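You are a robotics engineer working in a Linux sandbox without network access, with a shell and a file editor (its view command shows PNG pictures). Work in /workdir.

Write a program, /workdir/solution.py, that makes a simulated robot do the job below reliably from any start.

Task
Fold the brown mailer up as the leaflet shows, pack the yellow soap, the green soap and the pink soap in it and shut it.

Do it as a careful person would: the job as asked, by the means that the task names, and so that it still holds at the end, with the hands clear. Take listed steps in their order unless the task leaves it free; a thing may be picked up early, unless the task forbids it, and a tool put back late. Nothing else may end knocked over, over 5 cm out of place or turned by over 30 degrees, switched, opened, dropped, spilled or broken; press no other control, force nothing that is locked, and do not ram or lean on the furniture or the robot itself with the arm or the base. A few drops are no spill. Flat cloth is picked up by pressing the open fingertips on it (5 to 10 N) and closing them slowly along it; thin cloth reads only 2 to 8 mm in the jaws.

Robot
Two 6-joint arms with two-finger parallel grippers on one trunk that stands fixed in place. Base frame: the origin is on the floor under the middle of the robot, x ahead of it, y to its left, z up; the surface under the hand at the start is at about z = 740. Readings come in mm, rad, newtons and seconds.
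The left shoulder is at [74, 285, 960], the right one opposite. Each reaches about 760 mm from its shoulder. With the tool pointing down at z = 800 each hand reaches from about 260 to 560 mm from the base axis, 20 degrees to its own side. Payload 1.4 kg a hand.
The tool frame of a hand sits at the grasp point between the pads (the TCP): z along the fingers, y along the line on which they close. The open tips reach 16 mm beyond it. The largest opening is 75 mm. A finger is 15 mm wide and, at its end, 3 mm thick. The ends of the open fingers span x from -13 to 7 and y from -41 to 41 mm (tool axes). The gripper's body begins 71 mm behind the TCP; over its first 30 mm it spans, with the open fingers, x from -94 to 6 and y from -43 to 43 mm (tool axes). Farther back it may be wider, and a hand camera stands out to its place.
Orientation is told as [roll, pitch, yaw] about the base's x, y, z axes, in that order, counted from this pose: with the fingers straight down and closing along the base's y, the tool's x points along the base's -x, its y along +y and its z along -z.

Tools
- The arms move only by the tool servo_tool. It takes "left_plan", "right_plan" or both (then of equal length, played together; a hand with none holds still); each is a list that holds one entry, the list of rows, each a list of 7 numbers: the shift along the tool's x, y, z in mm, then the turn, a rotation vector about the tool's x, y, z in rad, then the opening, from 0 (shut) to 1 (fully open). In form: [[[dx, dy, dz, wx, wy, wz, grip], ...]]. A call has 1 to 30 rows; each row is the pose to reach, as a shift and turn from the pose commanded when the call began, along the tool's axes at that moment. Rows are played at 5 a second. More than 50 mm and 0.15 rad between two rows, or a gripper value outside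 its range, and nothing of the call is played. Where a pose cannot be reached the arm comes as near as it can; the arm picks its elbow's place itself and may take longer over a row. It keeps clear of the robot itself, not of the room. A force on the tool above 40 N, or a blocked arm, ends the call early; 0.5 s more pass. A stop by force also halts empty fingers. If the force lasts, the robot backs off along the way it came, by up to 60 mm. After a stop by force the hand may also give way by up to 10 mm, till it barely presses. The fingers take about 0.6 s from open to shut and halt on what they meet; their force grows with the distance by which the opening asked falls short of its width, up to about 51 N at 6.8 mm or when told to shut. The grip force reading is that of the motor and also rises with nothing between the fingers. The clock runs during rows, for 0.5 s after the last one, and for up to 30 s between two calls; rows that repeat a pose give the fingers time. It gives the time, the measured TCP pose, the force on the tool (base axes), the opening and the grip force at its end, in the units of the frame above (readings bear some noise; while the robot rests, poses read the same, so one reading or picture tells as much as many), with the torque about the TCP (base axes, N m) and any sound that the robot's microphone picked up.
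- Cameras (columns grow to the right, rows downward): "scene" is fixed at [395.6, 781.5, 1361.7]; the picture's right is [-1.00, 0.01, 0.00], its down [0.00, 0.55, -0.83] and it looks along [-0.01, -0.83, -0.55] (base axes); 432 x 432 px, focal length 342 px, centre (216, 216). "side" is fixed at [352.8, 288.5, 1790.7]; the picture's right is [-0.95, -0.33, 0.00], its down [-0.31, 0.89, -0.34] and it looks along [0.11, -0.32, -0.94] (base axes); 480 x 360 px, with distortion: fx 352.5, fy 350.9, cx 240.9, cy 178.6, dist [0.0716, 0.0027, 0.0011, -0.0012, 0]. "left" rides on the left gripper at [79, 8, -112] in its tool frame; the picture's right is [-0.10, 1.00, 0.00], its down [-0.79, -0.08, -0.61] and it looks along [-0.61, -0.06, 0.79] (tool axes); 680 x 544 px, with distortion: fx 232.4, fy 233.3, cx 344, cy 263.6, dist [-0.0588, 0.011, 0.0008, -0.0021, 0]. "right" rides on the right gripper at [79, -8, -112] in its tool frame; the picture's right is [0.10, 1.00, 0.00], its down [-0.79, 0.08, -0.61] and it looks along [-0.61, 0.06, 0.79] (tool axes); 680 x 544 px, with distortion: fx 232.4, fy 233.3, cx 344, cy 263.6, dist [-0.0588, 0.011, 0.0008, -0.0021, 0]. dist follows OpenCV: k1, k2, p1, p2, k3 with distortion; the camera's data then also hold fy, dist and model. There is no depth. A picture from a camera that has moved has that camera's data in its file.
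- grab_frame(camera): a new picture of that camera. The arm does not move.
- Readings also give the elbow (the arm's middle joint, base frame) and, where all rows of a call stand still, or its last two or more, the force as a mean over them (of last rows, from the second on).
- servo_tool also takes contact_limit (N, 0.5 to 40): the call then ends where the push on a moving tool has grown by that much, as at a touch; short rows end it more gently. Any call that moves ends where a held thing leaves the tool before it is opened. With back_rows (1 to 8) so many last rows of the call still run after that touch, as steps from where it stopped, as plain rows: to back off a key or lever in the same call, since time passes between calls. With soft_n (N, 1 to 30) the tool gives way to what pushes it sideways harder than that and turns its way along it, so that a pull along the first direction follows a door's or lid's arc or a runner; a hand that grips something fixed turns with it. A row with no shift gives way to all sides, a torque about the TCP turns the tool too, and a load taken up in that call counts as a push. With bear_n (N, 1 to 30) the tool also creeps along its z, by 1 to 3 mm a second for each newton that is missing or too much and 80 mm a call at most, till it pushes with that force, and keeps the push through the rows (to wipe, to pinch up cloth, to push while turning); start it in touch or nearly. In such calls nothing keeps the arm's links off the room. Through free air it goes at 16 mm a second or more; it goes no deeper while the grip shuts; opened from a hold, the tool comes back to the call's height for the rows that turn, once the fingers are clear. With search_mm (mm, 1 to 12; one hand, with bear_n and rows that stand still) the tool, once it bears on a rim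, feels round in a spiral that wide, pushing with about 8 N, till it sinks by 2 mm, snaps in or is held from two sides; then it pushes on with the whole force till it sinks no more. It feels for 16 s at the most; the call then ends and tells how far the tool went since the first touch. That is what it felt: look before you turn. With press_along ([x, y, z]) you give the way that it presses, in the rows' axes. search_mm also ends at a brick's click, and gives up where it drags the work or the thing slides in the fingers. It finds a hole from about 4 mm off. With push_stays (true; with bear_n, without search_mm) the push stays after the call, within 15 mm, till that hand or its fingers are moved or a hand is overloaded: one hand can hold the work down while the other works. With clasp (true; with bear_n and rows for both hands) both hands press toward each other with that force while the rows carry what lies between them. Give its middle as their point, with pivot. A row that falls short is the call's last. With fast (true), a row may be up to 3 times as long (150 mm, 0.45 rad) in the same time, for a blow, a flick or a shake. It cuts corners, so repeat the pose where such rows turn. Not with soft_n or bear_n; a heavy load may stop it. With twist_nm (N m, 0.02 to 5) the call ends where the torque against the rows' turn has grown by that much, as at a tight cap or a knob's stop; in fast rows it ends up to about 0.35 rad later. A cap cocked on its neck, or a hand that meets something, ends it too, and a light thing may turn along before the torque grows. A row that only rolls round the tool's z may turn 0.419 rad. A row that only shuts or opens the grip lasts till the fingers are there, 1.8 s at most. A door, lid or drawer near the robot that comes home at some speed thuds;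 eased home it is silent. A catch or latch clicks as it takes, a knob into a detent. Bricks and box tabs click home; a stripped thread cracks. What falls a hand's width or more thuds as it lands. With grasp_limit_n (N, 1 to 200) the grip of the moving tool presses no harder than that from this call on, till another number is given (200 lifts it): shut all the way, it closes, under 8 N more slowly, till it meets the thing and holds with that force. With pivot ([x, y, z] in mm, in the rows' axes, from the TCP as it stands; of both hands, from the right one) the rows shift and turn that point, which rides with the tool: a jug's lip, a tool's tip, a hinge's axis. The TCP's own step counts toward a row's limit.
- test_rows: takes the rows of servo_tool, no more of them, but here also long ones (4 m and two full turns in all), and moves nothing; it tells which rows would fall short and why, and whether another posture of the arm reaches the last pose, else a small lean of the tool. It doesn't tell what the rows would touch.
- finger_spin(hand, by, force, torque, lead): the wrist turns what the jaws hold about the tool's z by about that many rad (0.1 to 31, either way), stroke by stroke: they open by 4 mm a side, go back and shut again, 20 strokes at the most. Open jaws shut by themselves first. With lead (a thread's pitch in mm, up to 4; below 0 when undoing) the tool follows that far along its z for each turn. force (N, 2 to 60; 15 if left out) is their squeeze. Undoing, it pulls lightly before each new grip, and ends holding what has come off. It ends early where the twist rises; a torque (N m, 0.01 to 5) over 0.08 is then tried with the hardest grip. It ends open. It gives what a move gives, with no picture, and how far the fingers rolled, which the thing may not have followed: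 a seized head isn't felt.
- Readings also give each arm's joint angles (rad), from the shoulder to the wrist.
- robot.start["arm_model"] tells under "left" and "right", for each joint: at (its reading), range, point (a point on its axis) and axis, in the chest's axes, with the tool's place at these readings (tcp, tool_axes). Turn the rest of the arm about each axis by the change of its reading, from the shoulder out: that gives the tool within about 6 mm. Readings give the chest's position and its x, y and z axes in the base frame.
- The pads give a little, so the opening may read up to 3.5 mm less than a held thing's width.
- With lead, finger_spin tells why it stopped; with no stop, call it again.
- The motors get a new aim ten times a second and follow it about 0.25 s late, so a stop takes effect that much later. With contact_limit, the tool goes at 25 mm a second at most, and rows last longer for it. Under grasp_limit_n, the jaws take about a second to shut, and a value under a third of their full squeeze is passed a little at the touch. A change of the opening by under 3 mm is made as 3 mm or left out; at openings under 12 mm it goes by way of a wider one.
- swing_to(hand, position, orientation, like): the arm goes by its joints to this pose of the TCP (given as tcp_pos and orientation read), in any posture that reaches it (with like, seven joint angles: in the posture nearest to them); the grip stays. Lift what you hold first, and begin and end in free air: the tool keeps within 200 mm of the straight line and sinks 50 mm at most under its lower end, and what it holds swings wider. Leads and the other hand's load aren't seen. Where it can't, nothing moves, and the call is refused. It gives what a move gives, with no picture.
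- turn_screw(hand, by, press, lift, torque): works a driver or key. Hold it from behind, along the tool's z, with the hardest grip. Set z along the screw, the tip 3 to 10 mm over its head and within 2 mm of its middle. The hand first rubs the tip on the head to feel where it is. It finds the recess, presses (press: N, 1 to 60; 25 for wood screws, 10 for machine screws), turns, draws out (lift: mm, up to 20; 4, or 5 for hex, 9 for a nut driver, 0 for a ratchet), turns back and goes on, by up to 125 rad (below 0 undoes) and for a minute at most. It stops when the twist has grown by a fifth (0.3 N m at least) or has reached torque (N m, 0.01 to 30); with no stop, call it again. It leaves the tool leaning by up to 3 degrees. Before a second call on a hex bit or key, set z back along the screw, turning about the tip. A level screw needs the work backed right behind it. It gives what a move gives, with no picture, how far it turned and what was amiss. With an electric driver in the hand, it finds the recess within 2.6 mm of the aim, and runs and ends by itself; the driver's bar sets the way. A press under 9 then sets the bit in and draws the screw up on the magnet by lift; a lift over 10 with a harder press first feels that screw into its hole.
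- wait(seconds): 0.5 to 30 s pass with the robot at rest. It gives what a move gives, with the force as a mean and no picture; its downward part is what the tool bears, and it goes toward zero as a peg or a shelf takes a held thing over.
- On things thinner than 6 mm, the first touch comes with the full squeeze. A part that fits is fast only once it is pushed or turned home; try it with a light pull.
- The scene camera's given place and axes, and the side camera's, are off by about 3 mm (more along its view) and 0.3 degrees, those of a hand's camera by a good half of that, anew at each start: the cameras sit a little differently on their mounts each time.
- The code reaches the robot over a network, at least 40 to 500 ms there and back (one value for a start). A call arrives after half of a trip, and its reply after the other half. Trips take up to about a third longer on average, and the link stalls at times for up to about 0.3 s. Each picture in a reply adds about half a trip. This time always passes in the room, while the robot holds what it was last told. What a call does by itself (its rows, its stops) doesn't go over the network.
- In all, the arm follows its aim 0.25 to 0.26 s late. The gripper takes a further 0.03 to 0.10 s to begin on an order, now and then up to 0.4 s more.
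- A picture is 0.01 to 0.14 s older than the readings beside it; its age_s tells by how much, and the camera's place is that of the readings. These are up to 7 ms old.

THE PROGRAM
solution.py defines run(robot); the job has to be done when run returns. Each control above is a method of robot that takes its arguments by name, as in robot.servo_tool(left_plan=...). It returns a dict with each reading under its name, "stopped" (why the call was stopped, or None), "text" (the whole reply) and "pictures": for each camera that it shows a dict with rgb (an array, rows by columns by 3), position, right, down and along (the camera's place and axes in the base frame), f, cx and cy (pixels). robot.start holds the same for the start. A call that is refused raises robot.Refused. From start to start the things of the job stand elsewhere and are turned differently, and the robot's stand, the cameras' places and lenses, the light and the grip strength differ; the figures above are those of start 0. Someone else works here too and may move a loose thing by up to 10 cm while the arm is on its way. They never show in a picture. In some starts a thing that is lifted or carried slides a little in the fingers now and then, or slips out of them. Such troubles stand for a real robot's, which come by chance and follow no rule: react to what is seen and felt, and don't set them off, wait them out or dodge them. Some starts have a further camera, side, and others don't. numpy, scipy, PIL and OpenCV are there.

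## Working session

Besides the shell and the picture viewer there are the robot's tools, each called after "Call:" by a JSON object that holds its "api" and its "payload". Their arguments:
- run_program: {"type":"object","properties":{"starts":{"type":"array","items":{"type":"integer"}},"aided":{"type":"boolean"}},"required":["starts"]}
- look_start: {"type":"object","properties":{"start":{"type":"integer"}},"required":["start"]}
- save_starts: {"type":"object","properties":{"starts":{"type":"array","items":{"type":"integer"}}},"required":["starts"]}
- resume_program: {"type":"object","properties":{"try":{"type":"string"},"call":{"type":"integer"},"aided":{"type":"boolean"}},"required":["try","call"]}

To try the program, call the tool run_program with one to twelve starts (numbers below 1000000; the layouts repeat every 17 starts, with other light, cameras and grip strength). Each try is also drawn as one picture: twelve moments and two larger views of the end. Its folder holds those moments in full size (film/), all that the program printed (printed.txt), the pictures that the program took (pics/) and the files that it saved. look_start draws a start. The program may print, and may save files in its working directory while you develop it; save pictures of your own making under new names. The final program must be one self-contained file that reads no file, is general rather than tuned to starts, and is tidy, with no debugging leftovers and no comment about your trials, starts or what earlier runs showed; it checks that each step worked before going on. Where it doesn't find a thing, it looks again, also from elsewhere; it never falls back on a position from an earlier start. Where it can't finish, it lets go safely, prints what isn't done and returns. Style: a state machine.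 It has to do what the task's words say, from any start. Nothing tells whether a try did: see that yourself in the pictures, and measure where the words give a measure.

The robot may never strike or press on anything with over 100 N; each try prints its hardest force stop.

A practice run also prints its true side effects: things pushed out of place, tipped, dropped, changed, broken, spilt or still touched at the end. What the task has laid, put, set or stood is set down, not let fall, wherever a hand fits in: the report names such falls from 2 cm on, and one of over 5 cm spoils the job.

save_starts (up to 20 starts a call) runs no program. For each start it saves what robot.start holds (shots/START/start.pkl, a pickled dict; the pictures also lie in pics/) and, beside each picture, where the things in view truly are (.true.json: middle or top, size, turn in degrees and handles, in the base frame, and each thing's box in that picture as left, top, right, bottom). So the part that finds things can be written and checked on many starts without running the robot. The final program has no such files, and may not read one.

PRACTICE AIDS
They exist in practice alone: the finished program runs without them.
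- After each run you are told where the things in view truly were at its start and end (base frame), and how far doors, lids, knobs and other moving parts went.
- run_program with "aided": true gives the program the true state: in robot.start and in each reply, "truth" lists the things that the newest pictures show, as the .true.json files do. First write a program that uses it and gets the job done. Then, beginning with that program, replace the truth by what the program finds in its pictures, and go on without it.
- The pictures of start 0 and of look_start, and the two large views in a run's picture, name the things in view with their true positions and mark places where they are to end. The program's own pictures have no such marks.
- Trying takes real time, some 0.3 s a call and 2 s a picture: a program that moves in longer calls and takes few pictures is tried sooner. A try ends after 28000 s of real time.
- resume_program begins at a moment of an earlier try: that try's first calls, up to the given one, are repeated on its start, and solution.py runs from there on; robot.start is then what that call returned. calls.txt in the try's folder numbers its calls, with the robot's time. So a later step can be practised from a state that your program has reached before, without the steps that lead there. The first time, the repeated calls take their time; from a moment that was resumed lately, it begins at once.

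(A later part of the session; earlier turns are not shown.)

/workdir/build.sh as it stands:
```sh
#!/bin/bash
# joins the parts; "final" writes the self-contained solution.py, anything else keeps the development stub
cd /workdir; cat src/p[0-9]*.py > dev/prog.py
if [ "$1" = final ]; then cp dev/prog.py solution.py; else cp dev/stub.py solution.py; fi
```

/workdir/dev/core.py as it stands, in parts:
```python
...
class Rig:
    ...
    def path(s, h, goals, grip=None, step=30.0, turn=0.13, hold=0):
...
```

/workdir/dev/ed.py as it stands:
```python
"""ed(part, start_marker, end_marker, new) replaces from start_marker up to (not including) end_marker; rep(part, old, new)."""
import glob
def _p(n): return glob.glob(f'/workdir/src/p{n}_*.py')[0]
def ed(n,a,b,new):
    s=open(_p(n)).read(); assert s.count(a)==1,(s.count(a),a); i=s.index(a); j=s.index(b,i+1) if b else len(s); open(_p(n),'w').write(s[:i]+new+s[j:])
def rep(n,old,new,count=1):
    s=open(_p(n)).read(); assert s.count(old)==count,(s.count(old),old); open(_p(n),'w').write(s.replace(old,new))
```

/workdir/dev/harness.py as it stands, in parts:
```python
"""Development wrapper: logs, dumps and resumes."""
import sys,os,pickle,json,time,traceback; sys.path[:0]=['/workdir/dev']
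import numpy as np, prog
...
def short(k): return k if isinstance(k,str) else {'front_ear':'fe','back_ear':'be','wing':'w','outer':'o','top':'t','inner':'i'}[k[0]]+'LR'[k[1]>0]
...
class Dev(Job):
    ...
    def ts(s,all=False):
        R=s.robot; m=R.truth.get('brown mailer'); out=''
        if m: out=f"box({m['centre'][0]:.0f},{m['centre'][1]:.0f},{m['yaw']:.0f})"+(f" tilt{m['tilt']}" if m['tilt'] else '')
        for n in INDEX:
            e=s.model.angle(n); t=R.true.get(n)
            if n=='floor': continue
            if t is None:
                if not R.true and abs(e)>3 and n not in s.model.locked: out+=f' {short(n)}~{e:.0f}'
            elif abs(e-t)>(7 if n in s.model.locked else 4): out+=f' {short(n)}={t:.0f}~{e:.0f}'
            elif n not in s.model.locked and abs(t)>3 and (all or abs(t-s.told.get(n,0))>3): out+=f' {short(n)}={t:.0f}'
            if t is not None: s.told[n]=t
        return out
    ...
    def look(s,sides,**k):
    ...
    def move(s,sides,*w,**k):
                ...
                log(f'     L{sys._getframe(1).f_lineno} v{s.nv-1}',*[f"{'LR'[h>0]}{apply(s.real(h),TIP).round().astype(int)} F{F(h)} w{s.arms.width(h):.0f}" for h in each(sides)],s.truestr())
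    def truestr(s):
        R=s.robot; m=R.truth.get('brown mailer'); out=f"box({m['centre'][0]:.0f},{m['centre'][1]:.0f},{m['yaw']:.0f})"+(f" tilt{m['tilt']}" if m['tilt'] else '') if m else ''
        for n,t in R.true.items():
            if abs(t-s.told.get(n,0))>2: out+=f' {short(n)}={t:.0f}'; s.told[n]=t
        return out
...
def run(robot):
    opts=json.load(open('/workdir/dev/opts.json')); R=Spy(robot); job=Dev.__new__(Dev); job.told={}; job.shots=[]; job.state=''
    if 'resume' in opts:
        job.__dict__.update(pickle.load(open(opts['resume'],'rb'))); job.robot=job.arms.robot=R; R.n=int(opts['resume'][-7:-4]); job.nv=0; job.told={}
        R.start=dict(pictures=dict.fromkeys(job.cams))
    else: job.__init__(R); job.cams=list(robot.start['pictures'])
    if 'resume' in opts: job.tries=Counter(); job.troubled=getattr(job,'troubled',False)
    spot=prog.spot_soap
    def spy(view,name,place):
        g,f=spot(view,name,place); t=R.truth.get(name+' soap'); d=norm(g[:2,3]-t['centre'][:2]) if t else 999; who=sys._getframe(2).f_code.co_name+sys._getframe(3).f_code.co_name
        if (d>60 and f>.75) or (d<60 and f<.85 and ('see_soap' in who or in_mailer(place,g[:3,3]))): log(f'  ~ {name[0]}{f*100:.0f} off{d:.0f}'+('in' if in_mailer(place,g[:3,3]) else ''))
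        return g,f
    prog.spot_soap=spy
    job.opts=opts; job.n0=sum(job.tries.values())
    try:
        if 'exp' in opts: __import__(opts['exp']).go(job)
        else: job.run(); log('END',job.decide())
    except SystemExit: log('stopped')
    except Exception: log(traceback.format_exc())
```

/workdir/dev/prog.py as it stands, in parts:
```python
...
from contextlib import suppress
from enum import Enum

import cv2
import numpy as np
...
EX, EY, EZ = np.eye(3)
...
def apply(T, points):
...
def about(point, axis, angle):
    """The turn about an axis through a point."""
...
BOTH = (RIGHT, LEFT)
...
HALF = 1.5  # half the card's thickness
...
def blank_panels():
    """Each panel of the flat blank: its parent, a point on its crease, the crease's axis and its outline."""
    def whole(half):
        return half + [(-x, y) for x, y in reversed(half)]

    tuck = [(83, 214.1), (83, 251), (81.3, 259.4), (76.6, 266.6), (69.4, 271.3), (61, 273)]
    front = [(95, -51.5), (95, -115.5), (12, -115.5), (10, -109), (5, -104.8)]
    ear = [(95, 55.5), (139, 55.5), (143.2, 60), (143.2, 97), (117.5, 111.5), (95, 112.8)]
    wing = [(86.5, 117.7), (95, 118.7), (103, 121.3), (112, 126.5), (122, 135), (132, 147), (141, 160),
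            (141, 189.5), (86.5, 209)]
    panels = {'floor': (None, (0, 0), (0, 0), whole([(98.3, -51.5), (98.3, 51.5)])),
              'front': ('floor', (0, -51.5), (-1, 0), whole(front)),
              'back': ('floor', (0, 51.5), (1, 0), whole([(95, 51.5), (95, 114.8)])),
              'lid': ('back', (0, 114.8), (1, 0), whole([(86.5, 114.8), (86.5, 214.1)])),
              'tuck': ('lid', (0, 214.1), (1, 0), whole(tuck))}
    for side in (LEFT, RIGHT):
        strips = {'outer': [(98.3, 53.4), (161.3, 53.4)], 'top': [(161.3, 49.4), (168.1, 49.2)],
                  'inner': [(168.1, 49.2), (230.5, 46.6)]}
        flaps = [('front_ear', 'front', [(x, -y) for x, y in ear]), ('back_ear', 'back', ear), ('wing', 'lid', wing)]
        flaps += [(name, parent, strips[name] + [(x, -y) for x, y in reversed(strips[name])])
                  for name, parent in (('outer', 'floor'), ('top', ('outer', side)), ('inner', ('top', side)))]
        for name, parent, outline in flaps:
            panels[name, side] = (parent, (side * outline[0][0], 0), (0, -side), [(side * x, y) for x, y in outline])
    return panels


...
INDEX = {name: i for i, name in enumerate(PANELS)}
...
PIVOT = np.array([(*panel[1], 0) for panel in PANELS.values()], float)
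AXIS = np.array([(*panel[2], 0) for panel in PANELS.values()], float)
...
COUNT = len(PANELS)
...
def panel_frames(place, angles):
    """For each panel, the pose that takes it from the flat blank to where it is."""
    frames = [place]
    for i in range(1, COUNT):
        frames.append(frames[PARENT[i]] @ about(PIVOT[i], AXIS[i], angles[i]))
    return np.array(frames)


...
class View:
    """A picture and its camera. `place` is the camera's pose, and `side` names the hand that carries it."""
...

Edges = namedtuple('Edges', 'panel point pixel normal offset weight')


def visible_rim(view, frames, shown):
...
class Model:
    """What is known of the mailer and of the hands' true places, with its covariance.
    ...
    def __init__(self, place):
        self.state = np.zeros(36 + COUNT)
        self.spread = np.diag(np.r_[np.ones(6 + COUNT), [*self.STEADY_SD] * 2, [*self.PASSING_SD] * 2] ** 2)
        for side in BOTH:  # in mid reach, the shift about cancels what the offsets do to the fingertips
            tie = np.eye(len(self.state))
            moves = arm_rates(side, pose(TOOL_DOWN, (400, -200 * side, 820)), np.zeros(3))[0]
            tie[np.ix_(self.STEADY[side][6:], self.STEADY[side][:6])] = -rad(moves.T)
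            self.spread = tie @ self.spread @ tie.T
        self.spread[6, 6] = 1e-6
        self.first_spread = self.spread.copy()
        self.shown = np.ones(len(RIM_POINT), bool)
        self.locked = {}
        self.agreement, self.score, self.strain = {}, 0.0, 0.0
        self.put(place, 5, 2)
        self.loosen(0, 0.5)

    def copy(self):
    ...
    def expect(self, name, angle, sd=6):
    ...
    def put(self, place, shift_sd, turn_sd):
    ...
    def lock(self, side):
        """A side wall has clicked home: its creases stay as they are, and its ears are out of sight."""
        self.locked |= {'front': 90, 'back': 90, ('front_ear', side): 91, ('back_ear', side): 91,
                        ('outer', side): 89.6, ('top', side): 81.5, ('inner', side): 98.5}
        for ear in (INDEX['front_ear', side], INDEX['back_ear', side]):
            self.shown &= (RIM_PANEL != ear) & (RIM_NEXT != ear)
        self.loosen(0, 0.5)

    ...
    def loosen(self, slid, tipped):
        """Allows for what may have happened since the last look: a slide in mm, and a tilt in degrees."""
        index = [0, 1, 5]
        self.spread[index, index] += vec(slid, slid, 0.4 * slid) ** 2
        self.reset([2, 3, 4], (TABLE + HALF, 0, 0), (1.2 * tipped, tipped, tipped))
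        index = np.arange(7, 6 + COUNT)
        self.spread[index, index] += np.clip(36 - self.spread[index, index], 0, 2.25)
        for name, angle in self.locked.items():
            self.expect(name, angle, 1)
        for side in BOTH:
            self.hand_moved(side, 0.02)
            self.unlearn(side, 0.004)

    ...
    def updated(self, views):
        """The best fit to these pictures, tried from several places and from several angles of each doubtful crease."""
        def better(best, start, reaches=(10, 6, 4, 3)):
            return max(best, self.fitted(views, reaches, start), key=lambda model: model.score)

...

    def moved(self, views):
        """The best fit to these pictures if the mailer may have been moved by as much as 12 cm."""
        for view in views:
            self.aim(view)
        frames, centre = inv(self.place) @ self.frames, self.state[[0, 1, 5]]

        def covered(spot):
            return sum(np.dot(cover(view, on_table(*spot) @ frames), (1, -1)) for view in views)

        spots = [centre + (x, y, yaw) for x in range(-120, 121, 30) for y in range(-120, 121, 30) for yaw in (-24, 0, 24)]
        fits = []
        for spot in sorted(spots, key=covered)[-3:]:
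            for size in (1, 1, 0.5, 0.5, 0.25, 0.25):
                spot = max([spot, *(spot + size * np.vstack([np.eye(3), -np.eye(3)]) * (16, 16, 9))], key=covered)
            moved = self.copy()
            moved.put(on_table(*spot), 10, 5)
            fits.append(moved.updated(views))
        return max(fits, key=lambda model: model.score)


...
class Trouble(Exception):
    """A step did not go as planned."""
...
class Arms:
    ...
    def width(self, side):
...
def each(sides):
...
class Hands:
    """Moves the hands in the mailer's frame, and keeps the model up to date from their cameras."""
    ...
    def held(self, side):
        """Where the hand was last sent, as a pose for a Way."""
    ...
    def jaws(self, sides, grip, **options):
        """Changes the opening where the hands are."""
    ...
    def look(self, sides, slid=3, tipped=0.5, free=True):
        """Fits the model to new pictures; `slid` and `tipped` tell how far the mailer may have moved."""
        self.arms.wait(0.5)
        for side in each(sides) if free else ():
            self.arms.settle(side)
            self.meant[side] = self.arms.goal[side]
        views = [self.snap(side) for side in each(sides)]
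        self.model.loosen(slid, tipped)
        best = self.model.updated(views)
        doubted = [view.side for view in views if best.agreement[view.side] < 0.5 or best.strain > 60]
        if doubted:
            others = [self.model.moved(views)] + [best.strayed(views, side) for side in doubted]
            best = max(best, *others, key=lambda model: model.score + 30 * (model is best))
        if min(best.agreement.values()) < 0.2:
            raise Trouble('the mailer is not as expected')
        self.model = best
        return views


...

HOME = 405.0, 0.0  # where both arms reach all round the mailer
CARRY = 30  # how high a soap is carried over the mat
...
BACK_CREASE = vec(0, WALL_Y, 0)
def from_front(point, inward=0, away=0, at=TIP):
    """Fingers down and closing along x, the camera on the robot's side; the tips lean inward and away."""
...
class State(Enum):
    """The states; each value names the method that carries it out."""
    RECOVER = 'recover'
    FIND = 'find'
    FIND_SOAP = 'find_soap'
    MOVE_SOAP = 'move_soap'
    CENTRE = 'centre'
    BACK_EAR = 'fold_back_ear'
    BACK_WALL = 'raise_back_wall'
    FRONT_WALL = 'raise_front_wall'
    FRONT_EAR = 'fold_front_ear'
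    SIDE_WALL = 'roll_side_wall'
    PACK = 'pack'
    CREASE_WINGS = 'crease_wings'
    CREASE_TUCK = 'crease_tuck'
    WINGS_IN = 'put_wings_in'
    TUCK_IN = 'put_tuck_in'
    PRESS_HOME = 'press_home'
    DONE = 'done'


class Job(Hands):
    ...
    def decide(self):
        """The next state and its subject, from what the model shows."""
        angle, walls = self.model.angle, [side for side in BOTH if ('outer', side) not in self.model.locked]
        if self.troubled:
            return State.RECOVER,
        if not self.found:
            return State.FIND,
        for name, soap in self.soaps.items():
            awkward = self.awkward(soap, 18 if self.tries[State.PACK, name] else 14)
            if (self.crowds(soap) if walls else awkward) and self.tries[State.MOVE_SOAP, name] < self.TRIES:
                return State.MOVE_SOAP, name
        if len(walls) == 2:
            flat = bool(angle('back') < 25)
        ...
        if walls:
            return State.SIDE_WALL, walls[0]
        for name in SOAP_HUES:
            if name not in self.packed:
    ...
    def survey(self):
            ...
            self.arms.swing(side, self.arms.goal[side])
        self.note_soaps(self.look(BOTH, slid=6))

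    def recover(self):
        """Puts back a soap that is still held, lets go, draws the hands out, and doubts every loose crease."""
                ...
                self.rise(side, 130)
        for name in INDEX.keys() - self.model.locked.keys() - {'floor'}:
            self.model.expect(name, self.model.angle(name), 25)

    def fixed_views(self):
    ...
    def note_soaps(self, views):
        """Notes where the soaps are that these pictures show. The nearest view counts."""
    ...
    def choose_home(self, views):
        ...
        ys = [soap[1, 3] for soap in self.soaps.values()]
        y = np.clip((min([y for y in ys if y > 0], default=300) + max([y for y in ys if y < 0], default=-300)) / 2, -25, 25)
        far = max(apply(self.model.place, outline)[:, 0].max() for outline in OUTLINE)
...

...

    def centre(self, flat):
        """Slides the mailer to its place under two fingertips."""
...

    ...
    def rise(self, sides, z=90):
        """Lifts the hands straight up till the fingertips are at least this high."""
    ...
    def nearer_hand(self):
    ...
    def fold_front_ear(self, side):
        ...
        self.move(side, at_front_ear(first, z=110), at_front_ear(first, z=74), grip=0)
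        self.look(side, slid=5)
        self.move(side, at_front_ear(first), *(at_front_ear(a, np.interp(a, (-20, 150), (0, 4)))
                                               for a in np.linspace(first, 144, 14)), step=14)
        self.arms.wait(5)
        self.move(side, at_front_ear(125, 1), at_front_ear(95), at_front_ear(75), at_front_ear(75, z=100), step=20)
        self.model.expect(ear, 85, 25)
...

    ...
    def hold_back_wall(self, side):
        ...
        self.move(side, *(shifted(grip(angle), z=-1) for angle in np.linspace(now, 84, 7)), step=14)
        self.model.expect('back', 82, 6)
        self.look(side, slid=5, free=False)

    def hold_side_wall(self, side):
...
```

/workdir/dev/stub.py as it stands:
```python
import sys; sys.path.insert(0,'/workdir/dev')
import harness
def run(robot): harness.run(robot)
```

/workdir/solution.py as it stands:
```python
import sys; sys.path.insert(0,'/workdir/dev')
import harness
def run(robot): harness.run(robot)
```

```bash
cd /workdir; cat > /tmp/e1.py <<'E'
import sys; sys.path.insert(0,'/workdir/dev')
from ed import *
rep(5,"HOME = 405.0, 0.0","HOME = 388.0, 0.0")
rep(6,"/ 2, -25, 25)","/ 2, -20, 20)")
rep(6,"            return State.SIDE_WALL, walls[0]\n","            return State.SIDE_WALL, -self.nearer_hand() if len(walls) == 2 else walls[0]\n")
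rep(6,'''        self.model.expect('back', 82, 6)
        self.look(side, slid=5, free=False)
''','''        self.model.expect('back', 82, 6)
        self.look(side, slid=5, free=False)
''')
rep(6,'''        self.look(side, slid=5)
        holding = self.held(-side)
''','''        self.look(side, slid=5)
        if self.model.angle('back') < 65 or self.model.angle('floor'):
            raise Trouble('the back wall does not stand')
        holding = self.held(-side)
''')
# the floor as a crease
rep(2,"panels = {'floor': (None, (0, 0), (0, 0), whole","panels = {'floor': (None, (0, 51.5), (-1, 0), whole")
rep(2,'''    """Each panel of the flat blank: its parent, a point on its crease, the crease's axis and its outline."""''','''    """Each panel of the flat blank: its parent, a point on its crease, the crease's axis and its outline.

    The floor's angle tells how far the half-folded blank has toppled backward.
    """''')
rep(2,"    frames = [place]\n","    frames = [place @ about(PIVOT[0], AXIS[0], angles[0])]\n")
rep(3,"        self.spread[6, 6] = 1e-6\n","")
rep(3,"        for name, angle in self.locked.items():\n            self.expect(name, angle, 1)\n","        for name, angle in self.locked.items():\n            self.expect(name, angle, 1)\n        if self.angle('floor') < 8:\n            self.expect('floor', 0, 1e-3)\n")
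rep(3,'''    def moved(self, views):''','''    def shaken(self, views):
        """The best fit to these pictures if loose creases may stand at any angle, and the blank may have toppled."""
        wide = self.copy()
        wide.put(self.place, 12, 5)
        for name in INDEX.keys() - self.locked.keys():
            wide.expect(name, self.angle(name), 1e-3 if self.locked and name == 'floor' else 25)
        return wide.updated(views)

    def moved(self, views):''')
rep(4,'''            best = max(best, *others, key=lambda model: model.score + 30 * (model is best))
''','''            best = max(best, *others, key=lambda model: model.score + 30 * (model is best))
        if min(best.agreement.values()) < 0.45:
            best = max(best, best.shaken(views), key=lambda model: model.score + 30 * (model is best))
''')
rep(6,"self.model.angle('back') < 65 or self.model.angle('floor'):","self.model.angle('back') < 65 or self.model.angle('floor') > 8:")
rep(6,"    CENTRE = 'centre'\n","    STAND_UP = 'stand_up'\n    CENTRE = 'centre'\n")
rep(6,"        for name, soap in self.soaps.items():\n            awkward","        if angle('floor') > 8:\n            return State.STAND_UP,\n        for name, soap in self.soaps.items():\n            awkward")
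rep(6,'''    def centre(self, flat):''','''    def stand_up(self):
        """Presses a blank that has toppled backward down onto its floor again, by a side strip."""
        def on_strip(angle, clear=0):
            return from_front(apply(about(BACK_CREASE, EX, -angle), (140, -15, HALF)) + clear * EZ, 15, 15)

        side, angle = self.nearer_hand(), self.model.angle('floor')
        self.move(side, on_strip(angle, 70), on_strip(angle, 20), grip=0)
        self.move(side, *map(on_strip, np.linspace(angle, 0, 8)), step=6, hold=3)
        self.move(side, on_strip(0, 8), step=2)
        self.rise(side, 130)
        self.model.expect('floor', 0)

    def centre(self, flat):''')
E
python3 /tmp/e1.py; python3 - <<'E'
s=open('/workdir/dev/harness.py').read()
s=s.replace("    def truestr(s):","""    def jaws(s,h,g,**k):
        super().jaws(h,g,**k)
        if g==0: open('widths.txt','a').write(f"{s.state} {[s.arms.width(x) for x in each(h)]}\\n")
    def truestr(s):""")
s=s.replace("            if n=='floor': continue\n","            if n=='floor': out+=f' floor~{e:.0f}'*int(abs(e)>1); continue\n")
open('/workdir/dev/harness.py','w').write(s)
E
./build.sh; cat > dev/refit.py <<'E'
"""refit.py RUN n [n2]: runs Hands.look's fit again on saved views"""
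import sys,pickle; sys.path.insert(0,'/workdir/dev')
from harness import *
def load(run,n):
    d=pickle.load(open(f'/workdir/runs/{run}/d{n:03d}.pkl','rb')); v=View(d['pic'],d['side']); v.reading,v.mount=d['reading'],d['mount']
    v.hidden=np.unpackbits(d['hidden'])[:v.hidden.size].reshape(v.hidden.shape)
    for m in (v.mat,v.card,v.pale): m&=v.hidden==0
    return d,v
def show(t,x,true={}): print(t,x.state[:6],[round(float(v),2) for v in x.agreement.values()],round(x.score),round(x.strain),*[f'{short(n)}={true.get(n,0):.0f}~{x.angle(n):.0f}' for n in INDEX if abs(x.angle(n)-true.get(n,0))>6])
def refit(run,ns):
    L=[load(run,n) for n in ns]; d=L[0][0]; h=Hands.__new__(Hands); h.model=d['before'].copy(); vs={v.side:v for _,v in L}
    class A: wait=staticmethod(lambda t:None)
    h.arms=A; h.snap=vs.get; t=time.time()
    try: h.look(tuple(vs),**{**d['k'],'free':False})
    except Trouble as e: print(e)
    show(f"{time.time()-t:.0f}s true {d['box']['centre']} {d['box']['yaw']} tilt {d['box']['tilt']} |",h.model,d['true']); return h.model
if __name__=='__main__':
    for a in sys.argv[2:]: refit(sys.argv[1],list(map(int,a.split(','))))
E
python3 dev/refit.py 113_start16 61 62 63 64,65 66,67;  python3 dev/refit.py 109_start11 88 89,90;  python3 dev/refit.py 109_start7 58
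```

```text
2s true [415.0, -28.0, 750.0] -89.0 tilt 9 | [412.4 -25.2 741.7   0.2   0.1 -89.7] [0.57] 198 8 back=39~82 beL=79~87 beR=0~89
7s true [415.0, -28.0, 750.0] -89.0 tilt 10 | [414.4 -27.7 741.6  -0.4   1.5 -88.1] [0.64] 199 8 beL=79~57 iL=-0~7 feR=0~93 beR=0~107
7s true [420.0, -49.0, 753.0] -87.0 tilt 12 | [418.7 -47.2 742.   -0.4   1.  -84.8] [0.62] 211 22 floor=0~8 back=0~38 tL=0~10 iL=-0~-9 feR=93~36
the mailer is not as expected
48s true [432.0, -66.0, 774.0] -83.0 tilt 38 | [415.5 -24.  741.5   0.    0.  -87.9] [0.41] 86 3 back=0~87 beL=74~87 oR=0~66 tR=-1~7 iR=-1~6
the mailer is not as expected
50s true [432.0, -66.0, 774.0] -83.0 tilt 38 | [415.5 -24.  741.5   0.    0.  -87.9] [0.41] 86 3 back=0~87 beL=74~87 oR=0~66 tR=-1~7 iR=-1~6
3s true [431.0, 52.0, 742.0] -105.0 tilt 0 | [ 436.4   47.9  741.6   -0.1   -0.1 -105.7] [0.64] 118 35 back=0~89 tuck=58~84 tL=95~81 iL=84~98 feR=0~91 beR=0~91 wR=66~103 oR=0~90 iR=0~98
the mailer is not as expected
11s true [431.0, 52.0, 741.0] -105.0 tilt 0 | [ 415.6   13.3  741.5    0.     0.  -102.3] [0.33] 25 12 front=0~90 back=0~90 lid=7~46 tuck=56~65 tL=95~82 iL=85~98 feR=0~91 beR=0~91 wR=66~103 iR=0~98
6s true [406.0, 23.0, 741.0] -90.0 tilt 0 | [408.8  26.  741.5  -0.2  -0.1 -89.1] [0.41] 293 3 beR=0~89
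```

```bash
cd /workdir; cat > /tmp/e1.py <<'E'
import sys; sys.path.insert(0,'/workdir/dev')
from ed import *
ed(3,"    def shaken(self, views):","    def moved(self, views):",'''    def with_creases(self, angles, sd):
        """A copy in which the creases that are not locked are expected at these angles."""
        new = self.copy()
        for name in INDEX.keys() - self.locked.keys():
            new.expect(name, angles[INDEX[name]], sd)
        return new

    def refound(self, views):
        """The best fit to these pictures if a step has failed: it may have done nothing, or toppled the blank."""
        guesses = [self.at_rest]
        if not self.locked and self.at_rest[INDEX['back']] > 25:
            guesses += [np.r_[floor, self.at_rest[1:]] for floor in (0, self.at_rest[INDEX['back']])]
        best = max(self, *(self.with_creases(angles, 6).moved(views) for angles in np.unique(guesses, axis=0)), key=SCORE)
        return max(best, best.with_creases(best.state[self.CREASES], 25).updated(views), key=SCORE)

''')
rep(3,"key=lambda model: model.score)","key=SCORE)",3)
rep(3,"Edges = namedtuple('Edges', 'panel point pixel normal offset weight')\n","Edges = namedtuple('Edges', 'panel point pixel normal offset weight')\nSCORE = attrgetter('score')\n")
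rep(1,"from enum import Enum\n","from enum import Enum\nfrom operator import attrgetter\n")
rep(3,"        self.locked = {}\n","        self.locked = {}\n        self.at_rest = np.zeros(COUNT)  # the creases' angles when the hands were last clear\n")
rep(3,"self.locked |= {'front': 90,","self.locked |= {'floor': 0, 'front': 90,")
rep(4,"best.shaken(views)","best.refound(views)")
rep(6,"        self.note_soaps(self.look(BOTH, slid=6))\n","        self.note_soaps(self.look(BOTH, slid=6))\n        self.model.at_rest = self.model.state[Model.CREASES].copy()\n")
rep(6,'''        for name in INDEX.keys() - self.model.locked.keys() - {'floor'}:
            self.model.expect(name, self.model.angle(name), 25)
''','''        self.model = self.model.with_creases(self.model.state[Model.CREASES], 25)
''')
E
python3 /tmp/e1.py; ./build.sh; python3 - <<'E'
s=open('/workdir/dev/refit.py').read()
s=s.replace("def refit(run,ns):","def refit(run,ns,rest=None):").replace("    class A:","    if rest: h.model.at_rest=load(run,int(rest))[0]['after'].state[Model.CREASES].copy()\n    class A:").replace("refit(sys.argv[1],list(map(int,a.split(','))))","refit(sys.argv[1],list(map(int,a.split('@')[0].split(','))),*a.split('@')[1:])").replace("if abs(x.angle(n)-true.get(n,0))>6]","if (n in true or n=='floor') and abs(x.angle(n)-true.get(n,0))>6]")
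open('/workdir/dev/refit.py','w').write(s)
s=open('/workdir/dev/harness.py').read()
s=s.replace("    if 'resume' in opts: job.tries=Counter();","    if not hasattr(job.model,'at_rest'): job.model.at_rest=job.model.state[Model.CREASES].copy()\n    if 'resume' in opts: job.tries=Counter();")
open('/workdir/dev/harness.py','w').write(s)
E
python3 dev/refit.py 113_start16 62@58 63@58 64,65@58 &  python3 dev/refit.py 109_start11 88@82 89,90@82;  python3 dev/refit.py 109_start7 58@54; wait
```

```text
6s true [431.0, 52.0, 742.0] -105.0 tilt 0 | [ 436.4   47.9  741.6   -0.1   -0.1 -105.7] [0.64] 118 35 tuck=58~84 tL=95~81 iL=84~98 wR=66~103
the mailer is not as expected
55s true [431.0, 52.0, 741.0] -105.0 tilt 0 | [ 415.6   13.3  741.5    0.     0.  -102.3] [0.33] 25 12 lid=7~46 tuck=56~65 tL=95~82 iL=85~98 wR=66~103
12s true [406.0, 23.0, 741.0] -90.0 tilt 0 | [408.7  25.6 741.5  -0.2  -0.1 -89.1] [0.57] 326 6 front=86~135 back=84~107 beL=89~108
41s true [415.0, -28.0, 750.0] -89.0 tilt 10 | [413.7 -29.1 741.6  -0.4   1.5 -88.2] [0.64] 201 1 beL=79~61 iL=-0~10
31s true [420.0, -49.0, 753.0] -87.0 tilt 12 | [419.5 -49.5 742.   -0.6   1.1 -84.8] [0.66] 246 1 floor=0~8 tL=0~6
the mailer is not as expected
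54s true [432.0, -66.0, 774.0] -83.0 tilt 38 | [415.5 -24.  741.5   0.    0.  -87.9] [0.41] 86 3 beL=74~87 oR=0~66 tR=-1~7 iR=-1~6
```

```bash
cd /workdir; wc -l src/*.py; cat build.sh; cat dev/o.sh; cat dev/opts.json; ls runs | tail -15
```

```text
  237 src/p1_geometry.py
  119 src/p2_mailer.py
  528 src/p3_sight.py
  233 src/p4_motion.py
  114 src/p5_poses.py
  702 src/p6_job.py
 1933 total
#!/bin/bash
# joins the parts; "final" writes the self-contained solution.py, anything else keeps the development stub
cd /workdir; cat src/p[0-9]*.py > dev/prog.py
if [ "$1" = final ]; then cp dev/prog.py solution.py; else cp dev/stub.py solution.py; fi
#!/bin/bash
# usage: o.sh RUN_START CALL STEPS [TRACE...]  (RUN_START '-' for a whole try)
python3 - "$@" <<'PY'
import sys,json
r,c,n,*t=sys.argv[1:]
o=dict(steps=int(n),trace=[x for x in t if x.isupper() and x[0]!='-'],stop=[x[1:] for x in t if x[0]=='-'],halt=0 if 'nohalt' in t else 1)
if r!='-': o['resume']=f'/workdir/runs/{r}/s{int(c):03d}.pkl'
for x in t:
    if x.startswith('exp'): o['exp']=x
json.dump(o,open('/workdir/dev/opts.json','w'))
PY
/workdir/build.sh
{"steps": 1, "trace": [], "stop": [], "halt": 1, "resume": "/workdir/runs/113_start16/s258.pkl", "exp": "exp4"}109_start2
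109_start5
109_start7
109_start9
110_start11
111_start11
112_start10
113_start12
113_start13
113_start14
113_start15
113_start16
113_start9
114_start16
115_start16
```

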